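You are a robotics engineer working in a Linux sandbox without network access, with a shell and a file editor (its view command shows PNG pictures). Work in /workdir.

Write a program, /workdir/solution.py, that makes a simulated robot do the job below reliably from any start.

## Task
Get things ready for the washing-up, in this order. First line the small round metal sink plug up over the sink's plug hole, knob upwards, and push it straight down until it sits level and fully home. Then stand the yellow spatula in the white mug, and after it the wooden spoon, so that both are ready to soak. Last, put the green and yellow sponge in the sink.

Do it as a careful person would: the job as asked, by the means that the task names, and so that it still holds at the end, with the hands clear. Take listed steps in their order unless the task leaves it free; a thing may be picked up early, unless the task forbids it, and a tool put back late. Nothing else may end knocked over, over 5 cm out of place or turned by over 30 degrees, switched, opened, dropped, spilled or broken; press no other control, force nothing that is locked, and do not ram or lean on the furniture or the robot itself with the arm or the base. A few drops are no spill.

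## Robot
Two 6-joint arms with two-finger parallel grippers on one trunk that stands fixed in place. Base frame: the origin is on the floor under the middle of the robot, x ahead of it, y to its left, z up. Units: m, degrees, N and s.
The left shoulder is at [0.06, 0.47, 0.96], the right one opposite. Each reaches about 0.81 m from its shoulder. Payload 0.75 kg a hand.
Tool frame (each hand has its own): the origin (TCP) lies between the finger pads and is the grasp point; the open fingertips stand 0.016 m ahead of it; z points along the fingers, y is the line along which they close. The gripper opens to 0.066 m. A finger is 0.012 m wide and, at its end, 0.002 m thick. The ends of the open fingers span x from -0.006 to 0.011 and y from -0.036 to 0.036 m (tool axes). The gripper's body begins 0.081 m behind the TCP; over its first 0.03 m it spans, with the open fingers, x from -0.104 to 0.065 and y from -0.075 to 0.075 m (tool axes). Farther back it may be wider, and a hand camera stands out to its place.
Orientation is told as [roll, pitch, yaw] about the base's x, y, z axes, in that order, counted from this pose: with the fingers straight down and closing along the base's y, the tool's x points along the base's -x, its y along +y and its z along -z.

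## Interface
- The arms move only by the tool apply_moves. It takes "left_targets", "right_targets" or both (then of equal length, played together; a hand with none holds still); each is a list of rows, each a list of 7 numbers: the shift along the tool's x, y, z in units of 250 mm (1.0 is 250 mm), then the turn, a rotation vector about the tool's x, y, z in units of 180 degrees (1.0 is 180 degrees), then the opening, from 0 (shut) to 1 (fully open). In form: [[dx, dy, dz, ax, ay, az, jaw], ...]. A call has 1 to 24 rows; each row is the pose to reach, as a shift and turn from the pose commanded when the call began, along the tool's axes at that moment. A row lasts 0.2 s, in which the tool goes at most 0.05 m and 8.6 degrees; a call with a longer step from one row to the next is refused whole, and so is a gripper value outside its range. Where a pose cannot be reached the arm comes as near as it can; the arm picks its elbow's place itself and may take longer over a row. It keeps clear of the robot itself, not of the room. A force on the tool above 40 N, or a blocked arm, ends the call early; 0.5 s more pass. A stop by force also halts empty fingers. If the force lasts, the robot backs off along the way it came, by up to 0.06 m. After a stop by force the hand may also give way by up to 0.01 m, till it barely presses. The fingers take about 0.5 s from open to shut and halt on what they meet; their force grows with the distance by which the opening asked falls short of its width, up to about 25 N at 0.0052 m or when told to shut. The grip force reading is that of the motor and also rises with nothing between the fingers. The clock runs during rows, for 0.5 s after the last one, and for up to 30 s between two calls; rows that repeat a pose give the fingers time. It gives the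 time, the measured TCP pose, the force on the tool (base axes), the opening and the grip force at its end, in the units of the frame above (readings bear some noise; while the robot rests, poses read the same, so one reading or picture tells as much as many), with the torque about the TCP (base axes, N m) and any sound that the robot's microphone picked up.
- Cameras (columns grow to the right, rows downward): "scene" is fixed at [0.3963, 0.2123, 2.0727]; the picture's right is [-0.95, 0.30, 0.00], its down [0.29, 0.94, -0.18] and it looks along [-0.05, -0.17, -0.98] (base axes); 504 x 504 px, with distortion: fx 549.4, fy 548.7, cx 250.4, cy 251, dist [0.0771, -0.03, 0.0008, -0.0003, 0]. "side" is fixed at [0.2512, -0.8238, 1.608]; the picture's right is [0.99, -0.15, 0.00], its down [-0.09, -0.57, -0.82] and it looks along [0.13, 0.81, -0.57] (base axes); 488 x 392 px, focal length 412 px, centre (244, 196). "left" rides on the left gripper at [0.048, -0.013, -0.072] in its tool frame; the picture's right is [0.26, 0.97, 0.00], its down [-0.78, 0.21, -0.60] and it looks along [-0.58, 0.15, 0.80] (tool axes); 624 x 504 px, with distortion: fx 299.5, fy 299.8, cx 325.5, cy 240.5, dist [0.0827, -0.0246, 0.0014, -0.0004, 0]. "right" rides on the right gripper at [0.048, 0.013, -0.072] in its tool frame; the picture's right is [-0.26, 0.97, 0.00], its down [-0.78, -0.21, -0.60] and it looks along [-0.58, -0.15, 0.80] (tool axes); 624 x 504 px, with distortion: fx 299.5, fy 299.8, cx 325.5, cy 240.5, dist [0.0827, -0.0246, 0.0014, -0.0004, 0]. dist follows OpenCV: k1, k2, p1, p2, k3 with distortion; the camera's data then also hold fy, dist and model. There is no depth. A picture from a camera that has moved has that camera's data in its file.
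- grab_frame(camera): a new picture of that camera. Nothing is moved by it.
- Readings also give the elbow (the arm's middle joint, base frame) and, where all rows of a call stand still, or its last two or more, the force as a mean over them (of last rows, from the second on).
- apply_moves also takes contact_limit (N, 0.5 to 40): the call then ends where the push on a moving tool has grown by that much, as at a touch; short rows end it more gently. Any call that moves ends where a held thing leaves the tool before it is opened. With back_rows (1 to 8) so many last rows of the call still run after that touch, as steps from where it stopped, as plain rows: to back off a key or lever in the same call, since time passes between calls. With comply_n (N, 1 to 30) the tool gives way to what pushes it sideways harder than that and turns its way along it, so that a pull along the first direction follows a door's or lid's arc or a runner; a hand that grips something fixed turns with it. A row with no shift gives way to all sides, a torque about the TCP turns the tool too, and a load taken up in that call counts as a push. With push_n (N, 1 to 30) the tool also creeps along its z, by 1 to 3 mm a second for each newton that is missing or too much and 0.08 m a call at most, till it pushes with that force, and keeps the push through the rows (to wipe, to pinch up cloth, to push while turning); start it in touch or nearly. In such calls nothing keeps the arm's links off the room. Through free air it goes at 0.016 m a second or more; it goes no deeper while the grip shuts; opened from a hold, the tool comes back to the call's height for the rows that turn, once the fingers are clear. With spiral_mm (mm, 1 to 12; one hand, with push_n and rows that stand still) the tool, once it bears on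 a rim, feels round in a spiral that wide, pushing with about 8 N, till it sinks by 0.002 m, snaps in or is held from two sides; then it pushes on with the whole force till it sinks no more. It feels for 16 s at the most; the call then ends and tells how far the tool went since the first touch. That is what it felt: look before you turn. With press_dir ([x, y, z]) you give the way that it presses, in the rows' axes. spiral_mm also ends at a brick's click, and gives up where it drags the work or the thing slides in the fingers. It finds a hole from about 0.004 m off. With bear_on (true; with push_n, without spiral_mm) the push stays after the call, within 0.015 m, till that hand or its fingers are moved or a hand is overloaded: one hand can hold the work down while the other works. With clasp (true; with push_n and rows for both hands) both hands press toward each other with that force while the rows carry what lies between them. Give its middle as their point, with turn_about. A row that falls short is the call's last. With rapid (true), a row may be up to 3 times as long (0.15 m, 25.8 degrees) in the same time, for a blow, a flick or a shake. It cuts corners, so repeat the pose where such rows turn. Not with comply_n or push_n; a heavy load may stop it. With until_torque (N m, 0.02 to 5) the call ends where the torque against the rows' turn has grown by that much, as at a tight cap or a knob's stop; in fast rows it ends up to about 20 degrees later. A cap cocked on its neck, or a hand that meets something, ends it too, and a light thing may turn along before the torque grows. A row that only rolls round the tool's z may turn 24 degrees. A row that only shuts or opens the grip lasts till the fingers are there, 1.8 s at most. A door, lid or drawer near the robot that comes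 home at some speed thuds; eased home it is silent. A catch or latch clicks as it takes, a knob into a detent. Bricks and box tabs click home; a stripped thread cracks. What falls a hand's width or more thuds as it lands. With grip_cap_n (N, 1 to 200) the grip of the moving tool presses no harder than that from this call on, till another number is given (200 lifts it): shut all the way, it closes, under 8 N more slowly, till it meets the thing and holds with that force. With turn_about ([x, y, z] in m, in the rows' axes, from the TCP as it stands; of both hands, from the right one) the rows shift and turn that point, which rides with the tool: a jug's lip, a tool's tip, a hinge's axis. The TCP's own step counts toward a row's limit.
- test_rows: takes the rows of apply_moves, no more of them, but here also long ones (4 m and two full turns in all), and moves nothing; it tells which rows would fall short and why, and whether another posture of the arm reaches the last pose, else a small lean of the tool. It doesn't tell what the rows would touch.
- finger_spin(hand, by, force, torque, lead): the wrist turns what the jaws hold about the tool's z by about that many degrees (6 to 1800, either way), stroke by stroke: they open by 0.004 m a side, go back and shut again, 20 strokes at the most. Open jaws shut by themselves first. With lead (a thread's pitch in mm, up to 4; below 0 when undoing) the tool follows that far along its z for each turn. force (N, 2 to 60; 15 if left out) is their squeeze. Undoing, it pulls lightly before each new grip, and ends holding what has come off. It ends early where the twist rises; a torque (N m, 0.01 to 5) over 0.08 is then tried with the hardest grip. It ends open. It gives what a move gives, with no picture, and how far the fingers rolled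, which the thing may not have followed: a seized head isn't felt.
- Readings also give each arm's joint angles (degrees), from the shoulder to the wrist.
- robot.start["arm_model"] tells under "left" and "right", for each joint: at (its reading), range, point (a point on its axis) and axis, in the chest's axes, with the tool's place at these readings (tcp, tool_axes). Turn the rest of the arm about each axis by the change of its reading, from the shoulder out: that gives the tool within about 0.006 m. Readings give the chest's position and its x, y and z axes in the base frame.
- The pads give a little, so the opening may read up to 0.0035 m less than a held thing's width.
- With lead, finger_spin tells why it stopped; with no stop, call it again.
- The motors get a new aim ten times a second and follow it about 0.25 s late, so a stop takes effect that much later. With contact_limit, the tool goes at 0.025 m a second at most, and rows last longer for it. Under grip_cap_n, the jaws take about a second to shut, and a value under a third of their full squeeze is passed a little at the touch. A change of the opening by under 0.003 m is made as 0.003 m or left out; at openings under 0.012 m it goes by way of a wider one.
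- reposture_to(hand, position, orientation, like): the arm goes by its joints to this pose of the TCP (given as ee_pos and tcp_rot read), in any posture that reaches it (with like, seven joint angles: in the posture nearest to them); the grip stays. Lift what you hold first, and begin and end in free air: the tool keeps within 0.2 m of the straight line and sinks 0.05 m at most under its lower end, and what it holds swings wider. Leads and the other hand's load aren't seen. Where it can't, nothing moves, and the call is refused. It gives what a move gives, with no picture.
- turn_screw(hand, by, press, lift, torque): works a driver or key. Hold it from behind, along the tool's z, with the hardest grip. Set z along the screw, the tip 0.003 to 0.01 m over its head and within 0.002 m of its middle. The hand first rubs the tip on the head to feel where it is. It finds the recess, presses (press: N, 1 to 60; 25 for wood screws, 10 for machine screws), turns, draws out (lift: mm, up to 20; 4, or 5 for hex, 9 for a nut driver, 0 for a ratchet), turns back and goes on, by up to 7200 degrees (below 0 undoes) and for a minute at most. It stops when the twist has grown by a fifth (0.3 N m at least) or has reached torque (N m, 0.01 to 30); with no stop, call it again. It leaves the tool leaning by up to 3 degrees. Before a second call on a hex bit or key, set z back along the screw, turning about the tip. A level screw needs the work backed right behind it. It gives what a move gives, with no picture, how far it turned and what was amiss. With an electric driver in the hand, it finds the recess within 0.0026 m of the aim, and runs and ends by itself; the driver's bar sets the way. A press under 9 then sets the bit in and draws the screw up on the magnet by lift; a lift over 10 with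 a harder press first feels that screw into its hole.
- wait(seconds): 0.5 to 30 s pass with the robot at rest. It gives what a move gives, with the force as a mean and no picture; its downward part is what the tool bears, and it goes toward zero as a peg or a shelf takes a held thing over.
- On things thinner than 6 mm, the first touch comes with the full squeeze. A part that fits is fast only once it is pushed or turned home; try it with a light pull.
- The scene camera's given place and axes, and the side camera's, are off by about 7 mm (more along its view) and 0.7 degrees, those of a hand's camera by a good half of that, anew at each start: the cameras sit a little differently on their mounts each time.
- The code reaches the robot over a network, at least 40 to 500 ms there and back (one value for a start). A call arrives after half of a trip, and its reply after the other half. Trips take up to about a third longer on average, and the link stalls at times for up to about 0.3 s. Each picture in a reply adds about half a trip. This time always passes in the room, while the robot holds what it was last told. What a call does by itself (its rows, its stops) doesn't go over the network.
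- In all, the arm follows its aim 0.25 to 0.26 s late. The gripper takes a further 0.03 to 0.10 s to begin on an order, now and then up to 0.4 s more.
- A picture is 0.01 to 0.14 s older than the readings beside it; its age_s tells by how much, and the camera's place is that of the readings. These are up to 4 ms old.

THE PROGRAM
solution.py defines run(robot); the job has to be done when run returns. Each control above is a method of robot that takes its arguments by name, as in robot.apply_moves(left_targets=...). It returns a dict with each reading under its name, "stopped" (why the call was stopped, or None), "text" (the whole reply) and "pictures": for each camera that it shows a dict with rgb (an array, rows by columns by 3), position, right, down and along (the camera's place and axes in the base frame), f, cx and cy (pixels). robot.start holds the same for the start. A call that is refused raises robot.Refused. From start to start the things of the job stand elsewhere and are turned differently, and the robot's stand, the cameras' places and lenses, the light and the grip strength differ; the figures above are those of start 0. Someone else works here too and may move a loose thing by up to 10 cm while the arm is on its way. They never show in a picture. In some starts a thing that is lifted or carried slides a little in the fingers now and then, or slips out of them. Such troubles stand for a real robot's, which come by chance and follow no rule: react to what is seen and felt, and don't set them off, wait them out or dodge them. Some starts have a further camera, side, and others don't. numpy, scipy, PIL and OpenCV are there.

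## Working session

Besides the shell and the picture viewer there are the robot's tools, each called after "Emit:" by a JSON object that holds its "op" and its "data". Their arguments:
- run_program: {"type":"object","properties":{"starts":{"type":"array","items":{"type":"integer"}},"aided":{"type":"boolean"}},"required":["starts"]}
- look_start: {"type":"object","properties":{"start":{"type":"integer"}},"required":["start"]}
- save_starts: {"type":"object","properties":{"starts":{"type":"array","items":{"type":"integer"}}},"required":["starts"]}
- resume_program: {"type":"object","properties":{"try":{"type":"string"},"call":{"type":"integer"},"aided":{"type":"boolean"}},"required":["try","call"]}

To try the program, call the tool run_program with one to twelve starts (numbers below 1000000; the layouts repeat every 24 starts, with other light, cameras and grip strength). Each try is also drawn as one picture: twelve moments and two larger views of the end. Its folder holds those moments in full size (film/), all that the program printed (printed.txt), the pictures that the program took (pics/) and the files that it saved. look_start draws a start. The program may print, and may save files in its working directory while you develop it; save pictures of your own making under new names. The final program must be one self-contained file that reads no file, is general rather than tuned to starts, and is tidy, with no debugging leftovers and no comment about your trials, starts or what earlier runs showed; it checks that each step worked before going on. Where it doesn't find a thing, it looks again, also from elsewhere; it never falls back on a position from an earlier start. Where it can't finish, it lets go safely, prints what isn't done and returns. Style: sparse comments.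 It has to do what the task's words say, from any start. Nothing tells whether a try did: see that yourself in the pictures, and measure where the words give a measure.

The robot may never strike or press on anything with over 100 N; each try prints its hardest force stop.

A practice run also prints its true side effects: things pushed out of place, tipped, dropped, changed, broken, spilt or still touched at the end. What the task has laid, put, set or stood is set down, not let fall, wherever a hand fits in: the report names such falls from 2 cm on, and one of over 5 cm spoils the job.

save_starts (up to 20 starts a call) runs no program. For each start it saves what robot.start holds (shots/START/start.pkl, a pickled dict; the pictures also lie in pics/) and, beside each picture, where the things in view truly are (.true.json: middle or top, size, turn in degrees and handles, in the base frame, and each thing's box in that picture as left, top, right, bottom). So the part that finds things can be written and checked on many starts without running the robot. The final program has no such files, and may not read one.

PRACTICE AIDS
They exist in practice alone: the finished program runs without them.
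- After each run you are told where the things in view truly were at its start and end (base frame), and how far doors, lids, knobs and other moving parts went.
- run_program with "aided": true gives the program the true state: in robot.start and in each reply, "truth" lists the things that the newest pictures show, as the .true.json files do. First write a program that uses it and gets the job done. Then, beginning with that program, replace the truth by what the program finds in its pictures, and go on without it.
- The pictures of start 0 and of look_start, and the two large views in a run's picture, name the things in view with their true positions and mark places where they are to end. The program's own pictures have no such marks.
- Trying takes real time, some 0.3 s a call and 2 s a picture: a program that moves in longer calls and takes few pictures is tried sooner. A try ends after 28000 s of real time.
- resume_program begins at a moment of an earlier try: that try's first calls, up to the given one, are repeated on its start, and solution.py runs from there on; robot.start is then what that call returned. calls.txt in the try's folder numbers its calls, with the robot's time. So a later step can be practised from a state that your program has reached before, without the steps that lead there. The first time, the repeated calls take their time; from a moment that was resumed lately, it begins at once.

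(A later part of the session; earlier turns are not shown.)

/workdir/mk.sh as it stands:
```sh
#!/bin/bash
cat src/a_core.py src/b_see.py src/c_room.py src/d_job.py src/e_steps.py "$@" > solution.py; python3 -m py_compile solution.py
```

```bash
cd /workdir && cat src/c_room.py src/d_job.py
```

```text
# ---------------------------------------------------------------- keeping clear of the room

# Balls (x, y, z, radius) that cover the shut finger on the tool's +y side, and the rest of the hand.
FINGER_BALLS = np.array([[3, 1, 9, 6], [2, 6, -4, 11], [0, 9, -20, 14], [10, 15, -42, 13], [-14, 15, -42, 13],
                         [10, 20, -62, 14], [-18, 20, -62, 14]]) / 1000
HAND_BALLS = np.array([[x, y, -88, 20] for x in (-17, 6) for y in (-58, -30, 0, 30, 58)]
                      + [[52, -11, -86, 20], [52, 11, -86, 20], [35, 0, -115, 22], [-55, 0, -125, 25],
                         [-95, -12, -118, 36], [-95, 12, -118, 36], [-8, 0, -135, 40], [-8, 0, -190, 46]]) / 1000
# The tap and the kettle as upright posts (x, y from the plug hole, radius, foot, top).
FITTINGS = np.array([[0.02, 0, 0.02, 1.11, 1.22], [0.06, 0, 0.03, 1.19, 1.28], [0.13, 0, 0.05, 1.19, 1.28],
                     [0.2, 0, 0.06, 0.9, 1.24], [0.047, 0.476, 0.092, 0.9, 0.96], [0.047, 0.476, 0.078, 0.9, 1.16],
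                     [0.047, 0.375, 0.032, 0.9, 1.15], [-0.05, 0.423, 0.02, 0.9, 0.96]])


class Room:
    def __init__(self, hole):
        self.hole = hole
        self.loose = {}

    def inset(self, P):
        """How far points lie inside the sink's walls, seen from above."""
        x, y = P[..., 0] - self.hole[0], P[..., 1] - self.hole[1]
        return np.minimum(np.minimum(x + 0.205, 0.135 - x), 0.154 - np.abs(y))

    def on_top(self, P):
        d = P - self.hole
        return (d[..., 0] > -0.35) & (d[..., 1] < 0.62) & (self.inset(P) < 0)

    def above(self, balls):
        """Clearance from the worktop, the sink and the wall cupboards."""
        P, r = balls[:, :3], balls[:, 3]
        inset, z = self.inset(P), P[:, 2]
        d = np.where(inset > 0, np.minimum(np.hypot(inset, np.maximum(z - TOP, 0)), z - FLOOR), z - TOP)
        cupboard = np.maximum(self.hole[0] - 0.1 - P[:, 0], 1.38 - z)
        return (np.minimum(d, cupboard) - r).min()

    def beside(self, balls, but=()):
        """Clearance from what stands on the worktop."""
        posts = np.vstack([FITTINGS + np.r_[self.hole[:2], 0, 0, 0]]
                          + [posts for thing, posts in self.loose.items() if thing not in but])
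        out = norm(balls[:, None, :2] - posts[:, :2], axis=-1) - posts[:, 2]
        over = np.maximum(balls[:, None, 2] - posts[:, 4], posts[:, 3] - balls[:, None, 2])
        d = np.hypot(np.maximum(out, 0), np.maximum(over, 0)) + np.minimum(np.maximum(out, over), 0)
        return (d - balls[:, None, 3]).min()


def placed(balls, p, R):
    return np.c_[p + balls[:, :3] @ R.T, balls[:, 3]]


def body(arm, q, width):
    """The balls of the fingers, and those of the hand and the forearm."""
    p, R = arm.pose(q)
    elbow, wrist = arm.chain(q)[3][2:4]
    finger = FINGER_BALLS + [0, width / 2, 0, 0]
    forearm = np.c_[elbow + (wrist - elbow) * np.linspace(0, 1, 8)[:, None], np.full(8, 0.035)]
    return placed(np.vstack([finger, finger * [1, -1, 1, 1]]), p, R), np.vstack([placed(HAND_BALLS, p, R), forearm])


# ---------------------------------------------------------------- looking and moving about

# Ways to leave a pose or to come to it: so far up, and so far back toward the shoulder.
RETREATS = [(0, 0), (0.06, 0), (0.06, 0.036), (0.01, 0.07), (0.13, 0), (0.07, 0.1), (0.13, 0.08), (0.21, 0),
            (0.13, 0.16), (0.21, 0.125)]


class Work:
    """Looking for things and moving among them."""

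    def __init__(self, robot):
        self.robot = robot
        self.shared = {"reading": robot.start}
        self.left, self.right = Arm(robot, "left", self.shared), Arm(robot, "right", self.shared)
        self.places = {}
        self.room = None
        self.tone = None

    def other(self, arm):
        return self.right if arm is self.left else self.left

    def gauge(self, arm, but=(), coming=()):
        """A function that gives the clearance of the arm and its load, also from the other's coming postures."""
        width, other = arm.read("width"), self.other(arm)
        others = np.vstack([np.vstack(body(other, q, other.read("width")) + (other.load(q),))
                            for q in (other.q, *coming)])

        def clearance(q):
            balls = np.vstack(body(arm, q, width) + (arm.load(q),))
            apart = (norm(balls[:, None, :3] - others[:, :3], axis=-1) - balls[:, 3:] - others[:, 3]).min()
            return min(self.room.above(balls), self.room.beside(balls, but), apart - 0.02)

        return clearance

    def route(self, arm, p, R):
        """The way to a pose with the most room, and by how much it falls short of enough."""
        clearance = self.gauge(arm)
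        q0, q1 = arm.q, arm.solve(p, R)
        p0, R0 = arm.pose(q0)
        enough = 0.03 if arm.fixes else 0.055
        ends = clearance(q0) - 0.003, clearance(q1) - 0.003
        best = None, -1.0
        for first, last in sorted(product(RETREATS, RETREATS), key=np.sum):
            a, b = (P + up * UP - back * unit(at(P - arm.shoulder, 0)) for P, (up, back) in ((p0, first), (p, last)))
            path = [q0] + (arm.line(a, R0, (p0, R0)) if any(first) else [])
            path += arm.arc(arm.solve(b, R), path[-1]) + (arm.line(p, R, (b, R)) if any(last) else [])
            if (min(map(arm.spare, path)) < min(0, arm.spare(q0)) - 0.01
                    or np.abs(np.diff(path, axis=0)).max() > rad(25)):
                continue
            gone = np.cumsum(np.r_[0, norm(np.diff([arm.chain(q)[0] for q in path], axis=0), axis=1)])
            need = np.minimum(enough, np.minimum(ends[0] + 0.25 * gone, ends[1] + 0.25 * (gone[-1] - gone)))
            margin = 0.0
            for q, n in zip(path, need):
                margin = min(margin, clearance(q) - n)
                if margin < best[1]:
                    break
            if margin > best[1]:
                best = path[1:], margin
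            if margin >= 0:
                break
        return best

    def travel(self, arm, p, R, tol=None):
        """Goes to a pose round what stands in the way; ends early if the load is lost."""
        laden = arm.holds()
        for _ in range(3):
            path, margin = self.route(arm, p, R)
            if margin < -0.026:
                break
            stop = arm.follow(path) or (tol and arm.settle(p, R, tol))
            if not stop or laden != arm.holds():
                return
        raise Trouble("no clear way for the " + arm.hand + " arm")

    def park(self, arm):
        p, R = np.array([0.24, 0.52 * arm.side, 1.12]), aim(0)
        if norm(arm.pose()[0] - p) < 0.03:
            return
        if self.room:
            self.travel(arm, p, R)
        else:
            arm.follow(arm.arc(arm.solve(p, R)))

    def vantages(self, arm, target, sights, off=22, coming=()):
        """Free poses from which the hand's camera has the target so many degrees off the fingers' direction."""
        clearance = self.gauge(arm, coming=coming)
        for distance, tilt, yaw, roll in sights:
            sight = aim(bearing(target - arm.shoulder) + rad(yaw), rad(tilt)) @ rz(rad(roll))
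            R = sight @ ry(rad(off))
            p = target - distance * sight[:, 2] - R @ [0.048, 0, -0.072]
            q = arm.solve(p, R)
            if arm.spare(q) > 0.1 and clearance(q) > (0.03 if arm.fixes else 0.06):
                yield p, R, q

    def overview(self):
        view = View(self.robot.grab_frame(camera="scene")["pictures"]["scene"])
        view.tone = self.tone
        for arm in (self.left, self.right):
            for ball in np.vstack(body(arm, arm.q, arm.read("width"))):
                u, v = view.project(ball[:3])
                cv2.circle(view.free, (int(u), int(v)), int(ball[3] * view.K[0, 0] / norm(ball[:3] - view.p)), 0, -1)
        return view

    def stone(self):
        return Grid(self.room.hole + [-0.33, 0.21, 0], self.room.hole + [0.1, 0.6, 0], 0.002)

    def look(self, arm, fix=True):
        view = arm.look(fix)
        if arm.tone is None:
            arm.tone = stone_tone(view, self.stone())
        view.tone = self.tone if arm.tone is None else arm.tone
        return view

    def begin(self):
        for arm in (self.left, self.right):
            self.park(arm)
        for _ in range(3):
            self.left.call("wait", seconds=0.5)
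            scene = self.shared["scene"] = self.overview()
            score, p, _ = HOLE.search(scene, Grid((0.35, -0.6), (0.9, 0.25), 0.002), FLOOR)
            if score > HOLE.least:
                break
        else:
            raise Trouble("the plug hole is not to be seen")
        self.room = Room(HOLE.refine(scene, p, 0, 0.0002)[0])
        self.tone = scene.tone = stone_tone(scene, self.stone())
        for thing in (MUG, SPONGE, SPATULA, SPOON, PLUG):
            self.spot(thing, scene)

    def calibrate(self, arm, count):
        """Learns the errors of the arm's readings from views of the open worktop."""
        target = at(self.room.hole + [-0.24, 0.3 if arm is self.right else 0.42, 0], TOP)
        tried = []
        for _ in range(count + 3):
            sights = product((0.27, 0.34), (37, 22, 52, 67), (0, 35, -35, 70, -70), (0,))
            poses = [v for v in self.vantages(arm, target, sights) if all(norm(v[2] - q) > 0.1 for q in tried)]
            if len(arm.fixes) >= count or not poses:
                break
            p, R, q = max(poses, key=lambda v: arm.doubt(v[2]).trace()) if arm.fixes else poses[0]
            tried.append(q)
            self.travel(arm, p, R)
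            self.look(arm)
        if len(arm.fixes) < 2:
            raise Trouble("the " + arm.hand + " camera can't be tied to the scene")

    def note(self, thing, p, angle):
        self.places[thing] = p, angle
        if thing is MUG:
            handle = [[*(p + r * heading(angle))[:2], 0.012, TOP, TOP + 0.085] for r in (0.05, 0.066)]
            posts = [[p[0], p[1], 0.041, TOP, RIM]] + handle
        elif thing is PLUG:
            posts = [[p[0], p[1], 0.034, p[2], p[2] + 0.01], [p[0], p[1], 0.01, p[2], p[2] + 0.028]]
        else:
            top = p[2] + thing.height + thing.thick + 0.003
            posts = [[x, y, r, p[2], top] for x, y, _, r in thing.balls(p, rz(angle))]
        self.room.loose[thing] = np.array(posts)

    def forget(self, thing):
        self.places.pop(thing, None)
        self.room.loose.pop(thing, None)

    def spot(self, thing, view, near=None):
        """Looks for a thing in one view, round a place or anywhere on the worktop and in the sink."""
        hole, span = self.room.hole, thing.length / 2 + 0.02
        if near is None:
            grid = Grid(hole + [-0.36 - span, -0.55, 0], hole + [0.25, 0.62 + span, 0], thing.step)
        else:
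            grid = Grid(near - 0.14 - span, near + 0.14 + span, thing.step)
        P, found = grid.points(0), []
        close = np.ones(grid.shape, bool) if near is None else norm(P - at(near, 0), axis=-1) < 0.14
        if thing is PLUG:
            close &= norm(P - at(hole, 0), axis=-1) > 0.015
        if thing in (PLUG, SPONGE) and MUG in self.places:
            close &= norm(P - at(self.places[MUG][0], 0), axis=-1) > 0.065
        opening = self.room.inset(P + (view.p - P) * (TOP - FLOOR) / (view.p[2] - FLOOR)) > -0.01
        for z, allowed in ((TOP, self.room.on_top(P)), (FLOOR, opening & (self.room.inset(P) > 0.01))):
            if (allowed & close).any() and (near is None or abs(near[2] - z) < 0.05):
                found.append(thing.search(view, grid, z, allowed & close))
        score, p, angle = max(found, key=lambda f: f[0], default=(0, None, None))
        if score < thing.least:
            return False
        fine, turned, fits, seen = thing.refine(view, p, angle, 0.0002)
        if seen < 0.7:
            return False
        if norm(fine - p) < 0.012 and fits > 0.3:
            p, angle = fine, turned
        self.note(thing, p, handle_side(view, p) if thing is MUG else angle)
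        return True

    def confirm(self, thing, view, slack=0.001):
        """Measures a thing anew where it was last seen; part of it may be hidden."""
        old, angle = self.places[thing]
        span = thing.length / 2 + 0.045
        grid = Grid(old - span, old + span, 0.002)
        score, p, angle = thing.search(view, grid, old[2], norm(grid.points(old[2]) - old, axis=-1) < 0.02, angle)
        fine, angle, fits, seen = thing.refine(view, p, angle, slack)
        if score < 0.85 * thing.least * max(seen, 0.6) or fits < 0.3 or norm(fine - p) > 0.012:
            return False
        self.note(thing, fine if isinstance(thing, Round) else at(fine, old[2]), angle)
        return True

    def find(self, thing, arm):
        """Looks for a thing from above, then with the arms out of the way, then with a hand's camera."""
        for parked in (False, True):
            if parked:
                self.park(self.other(arm))
                self.park(arm)
            scene = self.overview()
            if thing in self.places and self.spot(thing, scene, self.places[thing][0]):
                return
            if parked and self.spot(thing, scene):
                return
        eye = self.other(arm) if arm.holds() else arm
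        eye.grip(OPEN)
        for x, y, z in ((-0.22, 0.3, TOP), (-0.22, 0.5, TOP), (-0.28, 0.1, TOP), (-0.28, -0.12, TOP), (-0.05, 0, FLOOR)):
            target = at(self.room.hole + [x, y, 0], z)
            pose = next(self.vantages(eye, target, product((0.34, 0.4), (37, 52, 67), (0, 30, -30), (0,))), None)
            if pose:
                self.travel(eye, *pose[:2])
                if self.spot(thing, self.look(eye)):
                    return
        raise Trouble("the " + thing.name + " is not to be seen")
```

```bash
cd /workdir && cat src/e_steps.py; echo ------; cat src/dev.py; cat sm.sh
```

```text
# ---------------------------------------------------------------- the job

TIP = np.array([0.0034, 0, 0.016])
PAD = np.array([0.0027, 0, 0.009])
CORNERS = np.array(list(product((0.0455, -0.0455), (0.0305, -0.0305), (0,))))
TRIES = 7
# Where along it a utensil is best held, and its tip's offset and its lean in the mug, away from the hand.
STANCE = {SPATULA: (0.14, 0.011, rad(9)), SPOON: (0.17, -0.008, rad(-10))}
# The least and the greatest opening with each thing between the fingers.
WIDTHS = {PLUG: (0.014, 0.024), SPATULA: (0.006, 0.019), SPOON: (0.006, 0.016), SPONGE: (0.003, 0.03)}


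class Grasp:
    """The tool's pose in the axes of a lying thing, and the thing's pose in the tool's once it is held."""

    def __init__(self, cost, p, R, opening, way, middle, axes):
        self.cost, self.p, self.R, self.opening, self.way = cost, p, R, opening, way
        self.held = R.T @ (middle - p), R.T @ axes

    def pose(self, foot, angle, back=0.0):
        return foot + rz(angle) @ (self.p + back * self.way), rz(angle) @ self.R


def handle_grasps(thing):
    for step, tilt, skew, opening, flip in product(range(-5, 9), range(24, -33, -8), (0, 7, -7, 14, -14),
                                                   (0.036, 0.027), (0, np.pi)):
        along = STANCE[thing][0] + 0.012 * step
        if along < thing.length - 0.035:
            spot = (thing.length / 2 - along) * heading(0)
            R, axes = aim(rad(skew), rad(tilt)) @ rz(flip), rz(rad(skew))
            gap = 0.005 * abs(np.sin(rad(tilt))) + 0.002 * (thing is SPOON)
            cost = 0.6 * abs(step) + abs(tilt - 22) / 10 + abs(skew) / 5 + (opening < 0.03) + 2 * flip + 2 * (tilt < 0)
            yield Grasp(cost, spot + gap * UP - R @ TIP, R, opening, UP, spot - axes @ spot + thing.height * UP, axes)


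def corner_grasps(angle):
    """The sponge is as wide as the open hand, so it is pinched at a corner, rather a near one."""
    for corner, tilt in product(CORNERS, (20, 12, 28, 4)):
        inward = unit(-np.sign(corner))
        R, spot = aim(bearing(inward), rad(tilt)), corner + 0.022 * inward
        yield Grasp(abs(tilt - 20) / 8 + (rz(angle) @ corner)[0] / 0.01, spot + 0.008 * UP - R @ TIP, R, OPEN, UP,
                    0.016 * UP, np.eye(3))


def upright(thing, held, tip, side, lean):
    """The tool's pose that has a utensil head down, leaning toward the heading side."""
    x = -np.cos(lean) * UP - np.sin(lean) * heading(side)
    z = np.sin(lean) * UP - np.cos(lean) * heading(side)
    R = np.c_[x, cross(z, x), z] @ held[1].T
    return tip - x * thing.length / 2 - R @ held[0], R


class Job(Work):
    def __init__(self, robot):
        super().__init__(robot)
        self.leaning = None
        self.failed = []

    # ---- picking up

    def choose(self, arm, thing, grasps, usable=bool):
        """The cheapest usable grasp, where a lack of room and a like one's failure cost too; or None."""
        best, least = None, np.inf
        for grasp in sorted(grasps, key=lambda g: g.cost):
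            if grasp.cost >= least:
                break
            p, R = grasp.pose(*self.places[thing])
            q, over = arm.solve(p, R), arm.solve(*grasp.pose(*self.places[thing], 0.065))
            spare = min(arm.spare(q), arm.spare(over))
            if spare < 0.01:
                continue
            fingers, rest = body(arm, q, grasp.opening)
            rest = np.vstack([rest, body(arm, over, grasp.opening)[1]])
            room = min(self.room.beside(fingers, (thing,)) + 0.012, self.room.beside(rest, (thing,)),
                       self.room.above(rest) - 0.008)
            if thing in STANCE:
                swung = thing.balls(p + R @ grasp.held[0], R @ grasp.held[1])
                room = min(room, self.room.beside(swung, (thing,)) + 0.018)
            failures = sum(t is thing and norm(turn_of(E.T @ grasp.R)) < rad(10) for t, E in self.failed)
            cost = grasp.cost + max(0, 0.02 - room) / 0.003 + max(0, 0.3 - spare) / 0.3 + 1.5 * failures
            if cost < least and room > -0.004 and usable(grasp):
                best, least = grasp, cost
        return best

    def approach(self, arm, thing, grasp, height):
        """Goes to a pose over a grasp, at this height if there is room for that, else lower."""
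        clearance = self.gauge(arm)

        def merit(height):
            q = arm.solve(*grasp.pose(*self.places[thing], height))
            return min(clearance(q), 0.03) + 0.1 * height - (arm.spare(q) < 0.01)

        height = max(np.linspace(min(height, 0.065), height, 9), key=merit)
        self.travel(arm, *grasp.pose(*self.places[thing], height))

    def take(self, arm, thing, grasp, heights):
        """Closes in on a thing, looking anew at each height, and shuts the fingers on it."""
        arm.grip(grasp.opening)
        for height in heights:
            far, old = height == heights[0], self.places[thing]
            if far:
                self.approach(arm, thing, grasp, height)
            elif arm.go(*grasp.pose(*old, height), 0.7, 0.003):
                return False
            view = self.look(arm, far and old[0][2] > TOP - 0.05)
            if not self.confirm(thing, view, 0.003 if thing is PLUG else 0.001):
                self.spot(thing, view, old[0])
                return False
        p, R = grasp.pose(*self.places[thing])
        stop = arm.go(*grasp.pose(*self.places[thing], heights[-1] / 3), 0.6, 0.002) or arm.lower(p, R, 0.001)
        least, most = WIDTHS[thing]
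        if stop or not least < arm.grip(0) < most:
            arm.grip(grasp.opening)
            arm.shift(0.07 * rz(self.places[thing][1]) @ grasp.way, 0.6)
            return False
        arm.thing, arm.held, arm.taken = thing, grasp.held, (p, R)
        return True

    def pick(self, arm, thing, grasp, heights):
        if grasp is None:
            raise Trouble("there is no room to take hold of the " + thing.name)
        if not self.take(arm, thing, grasp, heights):
            self.failed.append((thing, grasp.R))
            return False
        self.room.loose.pop(thing)
        if thing is SPONGE:
            self.draw_off_rim(arm)
        arm.shift(0.045 * UP, 0.5)
        return arm.holds()

    # ---- the plug

    def seat_axes(self, arm, level):
        """The tool's axes that have the plug level over the hole."""
        return rz(bearing(self.room.hole - arm.shoulder) - bearing(level[2])) @ level.T

    def knob_grasps(self, arm):
        """Grasps of the knob, rather upright ones, with which the arm reaches over the hole."""
        cost = 0
        for tilt in range(12, 48, 3):
            R = self.seat_axes(arm, aim(0, rad(tilt)).T)
            q = arm.solve(self.room.hole + 0.022 * UP - R @ PAD, R)
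            if q[2] > rad(52) and q[4] > rad(21):
                for yaw in range(-105, 121, 15):
                    R = aim(bearing(self.places[PLUG][0] - arm.shoulder) + rad(yaw), rad(tilt))
                    yield Grasp(cost + abs(yaw) / 20, 0.022 * UP - R @ PAD, R, 0.056, -R[:, 2], np.zeros(3), np.eye(3))
                cost += 0.6

    def plug_offset(self, view, hole, near, span):
        """The hole's place by its flange, and the plug's offset from it if the plug is seen."""
        fine, _, fits, _ = HOLE.refine(view, hole, 0, 0.002)
        if fits > 0.4:
            hole = fine
        score, p = PLUG.match(view, at(near, hole[2]), span)
        return hole, p - hole if score > 0.2 else None

    def seat(self, arm):
        hole, level = self.room.hole, arm.held[1]
        ahead, R = heading(bearing(hole - arm.shoulder)), self.seat_axes(arm, level)
        way = [hole + 0.05 * UP + 0.08 * R[:, 1] - 0.03 * ahead]
        if arm.pose()[0][2] > TOP:
            way.insert(0, at(hole + [-0.14, 0.03, 0], TOP + 0.03))
        for foot in way:
            self.travel(arm, foot - R @ arm.held[0], R, 0.005)
            if not arm.holds():
                return False
        view = self.look(arm, False)
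        score, p, _ = HOLE.search(view, Grid(hole - 0.08, hole + 0.08, 0.0015), FLOOR)
        if score > HOLE.least and norm(p - hole) < 0.02:
            hole = HOLE.refine(view, p, 0, 0.004)[0]
        p = PLUG.match(view, view.tool_p + view.tool_R @ arm.held[0], 0.008)[1]
        arm.held = view.tool_R.T @ (PLUG.refine(view, p, 0, 0.003)[0] - view.tool_p), level
        goal = hole - R @ arm.held[0] + 0.001 * ahead
        arm.go(goal + 0.035 * UP, R, 0.7)
        for count in range(4):
            if count:
                arm.go(goal + 0.009 * UP, R, 0.4, 0.005)
            arm.lower(goal, R, 0.002)
            if not arm.holds():
                return False
            view = self.look(arm, False)
            hole, off = self.plug_offset(view, hole, view.tool_p + view.tool_R @ arm.held[0], 0.007)
            if off is None or norm(off) < 0.0026:
                break
            goal = at(view.tool_p - 0.7 * off, goal[2])
        arm.press()
        arm.grip(0.04)
        self.note(PLUG, hole, 0.0)
        arm.shift(-0.07 * R[:, 2], 0.6)
        arm.grip(0.056)
        return True

    def plug(self):
        arm, near = self.right, False
        self.calibrate(arm, 4)
        for count in range(TRIES):
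            if not near:
                self.find(PLUG, arm)
            heights = (0.06,) if near else (0.14, 0.06)
            near = False
            if self.pick(arm, PLUG, self.choose(arm, PLUG, self.knob_grasps(arm)), heights) and self.seat(arm):
                hole = self.places[PLUG][0]
                hole, off = self.plug_offset(self.look(arm, False), hole, hole, 0.05)
                if off is not None:
                    self.note(PLUG, hole + off, 0.0)
                    if norm(off) < 0.004 + 0.0003 * count:
                        return
                    near = True
        raise Trouble("the plug is not home")

    # ---- the utensils

    def stages(self, thing, held, side):
        """The tool's poses over the mug, inside its rim and on its bottom."""
        _, off, lean = STANCE[thing]
        tip = self.places[MUG][0] + off * heading(side)
        return [upright(thing, held, tip + (z - TOP) * UP, side, a)
                for z, a in ((RIM + 0.03, 0), (RIM - 0.035, 0), (BOTTOM - 0.002, lean))]

    def postures(self, thing, held, side):
        poses = self.stages(thing, held, side)
        p, R = poses[-1]
        return [self.left.solve(*pose) for pose in poses + [(p - 0.07 * R[:, 2], R)]]

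    def side_for(self, thing, held):
        """The heading along which the hand has most room to come to the mug, or None."""
        arm, rated = self.left, []
        ahead = bearing(self.places[MUG][0] - arm.shoulder)
        for yaw in (25, 35, 45, 60, 75, -25, -35, -50):
            side = ahead + rad(yaw)
            postures = self.postures(thing, held, side)
            balls = np.vstack([np.vstack(body(arm, q, 0.04)) for q in postures])
            room = min(self.room.above(balls), self.room.beside(balls, (thing,)))
            if room > 0.006 and min(map(arm.spare, postures)) > 0.03:
                askew = abs(wrap(side - self.leaning)) if thing is SPOON and self.leaning is not None else 0
                rated.append((abs(yaw - 30) / 40 + max(0, 0.025 - room) / 0.008 + askew, side))
        return min(rated)[1] if rated else None

    def watch(self, side, coming=()):
        """Brings the right camera to where it has the mug and what is above it in view, across the heading side."""
        target = at(self.places[MUG][0], 1.05)
        best = np.degrees(side - bearing(target - self.right.shoulder)) + 68
        sights = sorted(product(np.arange(0.31, 0.6, 0.03), (60, 66), range(-20, 41, 10), (-90, 90)),
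                        key=lambda s: s[0] / 0.05 + s[1] / 12 + abs(s[2] - best) / 12)
        pose = next(self.vantages(self.right, target, sights, 56, coming), None)
        if pose is None:
            raise Trouble("there is no place from which to watch the mug")
        self.right.grip(OPEN)
        self.travel(self.right, *pose[:2])

    def mask_mug(self, view):
        mug = self.places[MUG][0]
        wall = circles(mug, [(0.042, 0, 0), (0.042, 0.095, 0)])[0]
        view.hide(wall[(wall - mug) @ at(view.p - mug, 0) > 0])
        return view

    def insert(self, thing, again=True):
        arm = self.left
        self.spot(MUG, self.overview(), self.places[MUG][0])
        side = self.side_for(thing, arm.held)
        if side is None:
            return False
        self.travel(arm, *self.stages(thing, arm.held, side)[0])
        if not arm.holds():
            return False
        self.look(arm)
        self.watch(side, self.postures(thing, arm.held, side))
        for stage, tries in enumerate((5, 3, 3)):
            for count in range(tries):
                if stage or count:
                    arm.go(*self.stages(thing, arm.held, side)[stage], 0.4, 0.002 if stage < 2 else None)
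                view = self.look(self.right)
                if not arm.holds():
                    return False
                if stage == 0 and not self.confirm(MUG, view, 0.004):
                    old = self.places[MUG][0]
                    if not self.spot(MUG, view, old) or norm(self.places[MUG][0] - old) > 0.02:
                        self.park(self.right)
                        return again and self.insert(thing, False)
                p, R = arm.pose()
                middle, axes, score = thing.in_air(self.mask_mug(view), p + R @ arm.held[0], R @ arm.held[1], p + R @ TIP)
                if score < 0.25:
                    if stage == 0:
                        return False
                    break
                arm.held = R.T @ (middle - p), R.T @ axes
                goal, E = self.stages(thing, arm.held, side)[stage]
                off = thing.axis(middle, axes, 0.0) - thing.axis(goal + E @ arm.held[0], E @ arm.held[1], 0.0)
                near = off[2] < 0.005 if stage == 2 else norm(off[:2]) < 0.004
                if near and norm(turn_of(E @ R.T)) < rad(6):
                    break
        arm.grip(0.045)
        self.forget(thing)
        arm.shift(-0.07 * arm.pose()[1][:, 2], 0.5)
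        return True

    def stands(self, thing, views):
        mug = self.places[MUG][0]
        middle, axes, score = thing.in_mug([self.mask_mug(view) for view in views], mug)
        if score < 0.45:
            return False
        self.room.loose[thing] = np.array([[x, y, r + 0.008, z - 0.015, z + 0.015]
                                           for x, y, z, r in thing.balls(middle, axes) if z > RIM])
        if thing is SPATULA:
            self.leaning = bearing(thing.axis(middle, axes, 0.12) - mug)
        return True

    def landed_in_mug(self, thing):
        """A second look at the mug, with the left hand out of the way."""
        self.room.loose[thing] = np.array([[*self.places[MUG][0][:2], 0.08, RIM, TOP + thing.length]])
        self.park(self.left)
        self.find(MUG, self.left)
        self.watch(0.0)
        self.forget(thing)
        return self.stands(thing, [self.look(self.right), self.overview()])

    def handy_place(self, thing, grasp):
        """The tool's pose that lays a utensil where it is easy to take, or None."""
        for yaw, x, y in product((-60, -90, -30, 0, 30, 90), (-0.27, -0.3, -0.22), (0.35, 0.25, 0.45, 0.15)):
            foot = at(self.room.hole + [x, y, 0], TOP)
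            p, R = grasp.pose(foot, rad(yaw))
            q, balls = self.left.solve(p, R), thing.balls(foot, rz(rad(yaw)))
            if (self.left.spare(q) > 0.15 and self.room.on_top(balls[:, :3] - [0.015, 0, 0]).all()
                    and self.room.beside(np.vstack([balls, *body(self.left, q, 0.04)]), (thing,)) > 0.025):
                return p, R
        return None

    def stand(self, thing):
        arm, heights = self.left, (0.12, 0.036)
        self.park(self.right)
        self.calibrate(arm, 3)
        for _ in range(TRIES):
            self.park(self.right)
            self.find(thing, arm)
            self.find(MUG, arm)
            grasp = self.choose(arm, thing, handle_grasps(thing), lambda g: self.side_for(thing, g.held) is not None)
            if grasp is None:
                grasp = self.choose(arm, thing, handle_grasps(thing), lambda g: self.handy_place(thing, g))
                if self.pick(arm, thing, grasp, heights):
                    arm.taken = self.handy_place(thing, grasp) or arm.taken
            elif self.pick(arm, thing, grasp, heights):
                if self.insert(thing):
                    arm.grip(OPEN)
                    if self.stands(thing, [self.look(self.right), self.look(arm), self.overview()]):
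                        return
                by_mug = norm((arm.pose()[0] - self.places[MUG][0])[:2]) < 0.16
                if by_mug and not arm.holds() and self.landed_in_mug(thing):
                    return
            self.put_back(arm)
        raise Trouble("the " + thing.name + " does not stand in the mug")

    # ---- the sponge

    def draw_off_rim(self, arm):
        """Foam can catch under the sink's rim, and comes free only sideways."""
        foot, angle = self.places[SPONGE]
        corners = foot + CORNERS @ rz(angle).T - self.room.hole
        inside = np.c_[corners[:, 0] + 0.258, 0.206 - np.abs(corners[:, 1])]
        front, side = inside[inside.min(1).argmax()]
        if min(front, side) > 0 and foot[2] > TOP - 0.05:
            away = -heading(0) if front < side else np.sign(foot[1] - self.room.hole[1]) * heading(np.pi / 2)
            step = (0.036 + min(front, side, 0.025)) * away
            p, R = arm.pose()
            for shift in (0.007 * UP, 0.007 * UP + step, 0.025 * UP + 0.3 * step):
                arm.go(p + shift, R, 0.4)

    def spot_in_sink(self, arm, held):
        """The tool's pose that sets the sponge on the sink's floor, clear of the plug and the walls."""
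        rated = []
        for x, y, yaw in product((-0.115, -0.1, -0.085, -0.07), (-0.08, -0.055, -0.03, 0.03, 0.055, 0.08),
                                 (0, 25, -25, 50, -50, 75, -75)):
            foot = at(self.room.hole + [x, y, 0], FLOOR)
            R = rz(bearing(foot - arm.shoulder) + rad(yaw) - bearing(held[1][2])) @ held[1].T
            p = foot + 0.016 * UP - R @ held[0]
            q = arm.solve(p, R)
            if np.hypot(x, y) > 0.108 and arm.spare(q) > 0.1:
                rest = body(arm, q, OPEN)[1]
                rated.append((min(self.room.above(rest), self.room.beside(rest), 0.04) - abs(yaw) / 5000, p, R))
        room, p, R = max(rated, key=lambda r: r[0], default=(0, None, None))
        return (p, R) if room > 0.005 else None

    def sponge(self):
        arm = self.right
        self.park(self.left)
        for _ in range(TRIES):
            self.find(SPONGE, arm)
            grasp = self.choose(arm, SPONGE, corner_grasps(self.places[SPONGE][1]),
                                lambda g: self.spot_in_sink(arm, g.held))
            if self.pick(arm, SPONGE, grasp, (0.13, 0.07, 0.036)):
                p, R = self.spot_in_sink(arm, arm.held)
                self.travel(arm, p + 0.04 * UP, R)
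                if arm.holds():
                    arm.lower(p, R, 0)
                if arm.holds():
                    arm.grip(OPEN)
                    self.note(SPONGE, at(p + R @ arm.held[0], FLOOR), bearing(R @ arm.held[1][:, 0]))
                    arm.go(p + 0.1 * UP, R, 0.6)
                    self.park(arm)
                    self.find(SPONGE, arm)
                    if self.places[SPONGE][0][2] < TOP - 0.05:
                        return
        raise Trouble("the sponge is not in the sink")

    # ---- giving up

    def put_back(self, arm):
        if arm.holds():
            p, R = arm.taken
            self.travel(arm, p + 0.04 * UP, R)
            arm.go(p, R, 0.4)
            arm.grip(min(OPEN, arm.read("width") + 0.025))
            arm.shift(0.08 * UP, 0.6)

    def leave(self):
        for arm in (self.right, self.left):
            try:
                self.put_back(arm)
                self.park(arm)
            except (Trouble, self.robot.Refused) as trouble:
                print("The", arm.hand, "arm stays where it is:", trouble)


def run(robot):
    job = Job(robot)
    steps = [("plug in the plug hole", job.plug), ("spatula in the mug", lambda: job.stand(SPATULA)),
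             ("wooden spoon in the mug", lambda: job.stand(SPOON)), ("sponge in the sink", job.sponge)]
    try:
        job.begin()
        while steps:
            steps[0][1]()
            steps.pop(0)
    except (Trouble, robot.Refused) as trouble:
        print("Stopped:", trouble)
    job.leave()
    print("Not done: " + ", ".join(name for name, _ in steps) if steps else "All done.")
------

# ---- dev hooks
import sys, pickle as _pk, os as _os, time as _time
np.set_printoptions(precision=4, suppress=True, linewidth=200)
_LOG=open('log.txt','w'); _VIEWS=[]; _W=[]
def log(*a): print(*a,file=_LOG,flush=True)
def keep(tag,v):
    d=dict(v.__dict__); d.pop('grey',None); d['free']=np.packbits(d['free']>0.5); d['tag']=tag; d['rgb']=cv2.imencode('.png',v.rgb)[1]
    _pk.dump(d,open(f'view_{len(_VIEWS):03d}.pkl','wb')); _VIEWS.append(tag); return len(_VIEWS)-1
def _truth(r):
    for t in r.get('truth') or []:
        if t['name'] in ('kitchen sink plug hole','plug','spatula','wooden spoon','sponge','mug'):
            k=(tuple(t.get('centre',t.get('top'))),t.get('yaw'),t.get('tilt'))
            if _TR.get(t['name'])!=k: _TR[t['name']]=k; log('      TRUE',t['name'],*k)
_TR={}
_look=Work.look
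def _look2(self,arm,*a,**k):
    p0,R0=arm.pose(); v=_look(self,arm,*a,**k); v.q=arm.q; v.other=self.other(arm).pose(); v.held=(self.left.held,self.right.held); v.places={t.name:p for t,p in self.places.items()}; v.width=arm.read('width'); v.truth=dict(_TR)
    log('  view',keep(arm.hand,v),arm.hand,'t',self.shared['reading']['time'],'' if arm.mounted else 'UNMOUNTED','fixed',v.fixed,'tcp',v.tool_p,'innov',np.round((v.tool_p-p0)*1000,1),np.round(np.degrees(turn_of(v.tool_R@R0.T)),1)); return v
Work.look=_look2
_ov=Work.overview
def _ov2(self):
    if not _W:
        _W.append(self); g=self.robot.grab_frame
        def g2(**k): r=g(**k); _truth(r); return r
        try: self.robot.grab_frame=g2
        except Exception: pass
    v=_ov(self); v.places={t.name:p for t,p in self.places.items()}; v.truth=dict(_TR); log('  view',keep('scene',v),'scene'); return v
Work.overview=_ov2
_follow=Arm.follow
_MV=[]
def _follow2(self,path,*a,**k):
    path=list(path); q0=self.q; s=_follow(self,path,*a,**k); _MV.append(dict(hand=self.hand,q0=q0,goal=path[-1],n=len(path),q=self.q,F=self.read('contact_force'),T=self.read('ft_torque'),stop=s,t=self.shared['reading']['time'],shoulder=self.shoulder)); _pk.dump(_MV,open('mv.pkl','wb')); p,R=self.chain(path[-1])[:2]; p1,R1=self.chain(self.q)[:2]
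    log('    mv',self.hand[0],self.shared['reading']['time'],'n',len(path),'to',np.round(self.pose()[0],4),'err',np.round((p1-p)*1000,1),'%.1f'%np.degrees(norm(turn_of(R1@R.T))),'q',np.degrees(self.q).round().astype(int),'F',np.round(self.read('contact_force')).astype(int),'w',self.read('width'),s or '')
    return s
Arm.follow=_follow2
_call=Arm.call
def _call2(self,name,**a):
    r=_call(self,name,**a)
    for l in r.get('text','').split('\n'):
        if not l.startswith(('time','left','right','chest','truth','stops so far','(the force','force is')) and l.strip(): log('      |',l[:200])
    if sys._getframe(2).f_code.co_name=='press': log('      pressF',self.read('contact_force'))
    if r.get('stopped'): log('  STOP',self.hand,r['time'],r['stopped'])
    return r
Arm.call=_call2
def _wrap(cls,name,fmt):
    f=getattr(cls,name)
    def g(self,*a,**k):
        r=f(self,*a,**k); t=fmt(self,a,r)
        if t: log('  ',name,t)
        return r
    setattr(cls,name,g)
_deg=lambda a:'%.0f'%np.degrees(a) if a is not None else None
for _c in (Round,Plug,Long):
    _wrap(_c,'search',lambda s,a,r:'%s %.2f %s %s'%(s.name,r[0],r[1],_deg(r[2])))
for _c in (Round,Long):
    _wrap(_c,'refine',lambda s,a,r:'%s %s %s fits %.2f seen %.2f'%(s.name,r[0],_deg(r[1]),r[2],r[3]))
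_wrap(Long,'in_air',lambda s,a,r:'%s %.2f tip %s up %s moved %s %.1f'%(s.name,r[2],s.axis(r[0],r[1],0.),-r[1][:,0],np.round(a[2].T@(r[0]-a[1])*1000,1),np.degrees(turn_of(a[2].T@r[1])[1])))
_wrap(Long,'in_mug',lambda s,a,r:'%s %.2f tip %s lean %.0f toward %.0f'%(s.name,r[2],np.round((s.axis(r[0],r[1],0.)-a[1])*1000),np.degrees(np.arccos(-r[1][2,0])),np.degrees(bearing(-r[1][:,0]))))
_wrap(Arm,'grip',lambda s,a,r:'%s %s -> %s force %s'%(s.hand,a,r,s.read('grip_force')) if a[0]<0.06 else '')
_wrap(Arm,'press',lambda s,a,r:'PUSH at %s'%s.pose()[0])
_wrap(Job,'choose',lambda s,a,r:r and '%s cost %.1f p %s tilt %.0f yaw %.0f open %s'%(a[1].name,r.cost,r.p,np.degrees(np.arccos(-r.R[2,2])),np.degrees(bearing(r.R[:,1])-np.pi/2),r.opening))
_wrap(Job,'plug_offset',lambda s,a,r:'%s %s'%(r[0],None if r[1] is None else np.round(r[1]*1000,1)))
_wrap(Plug,'match',lambda s,a,r:'%.2f %s span %s'%(r[0],r[1],a[2]) if a[2]!=0.008 else '')
_wrap(Work,'route',lambda s,a,r:'%s margin %.3f'%(a[0].hand,r[1]))
for _n in ('pick','seat','insert','stands','confirm','spot'):
    _wrap(Job,_n,lambda s,a,r:'=> %s'%r if r else '=> FAILED')

import atexit as _ae
_run=run
def run(robot):
    t=_time.process_time(); _run(robot); log('cpu',_time.process_time()-t)
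#!/bin/bash
# key events of a run
grep -n -E "STOP|  (pick|seat|insert|stands|choose|grip) |confirm => FAILED|\| |plug_offset" runs/$1/log.txt | grep -v -E "grip (left|right) \(0\.0[2-5]" | cut -c1-${2:-130}
```

```bash
cd /workdir && rm -rf src_bak4 && cp -r src src_bak4 && ./mk.sh src/dev.py && echo built && df -h . | tail -1
```

```text
built
/dev/vda        252G  4.1G   78G   5% /
```

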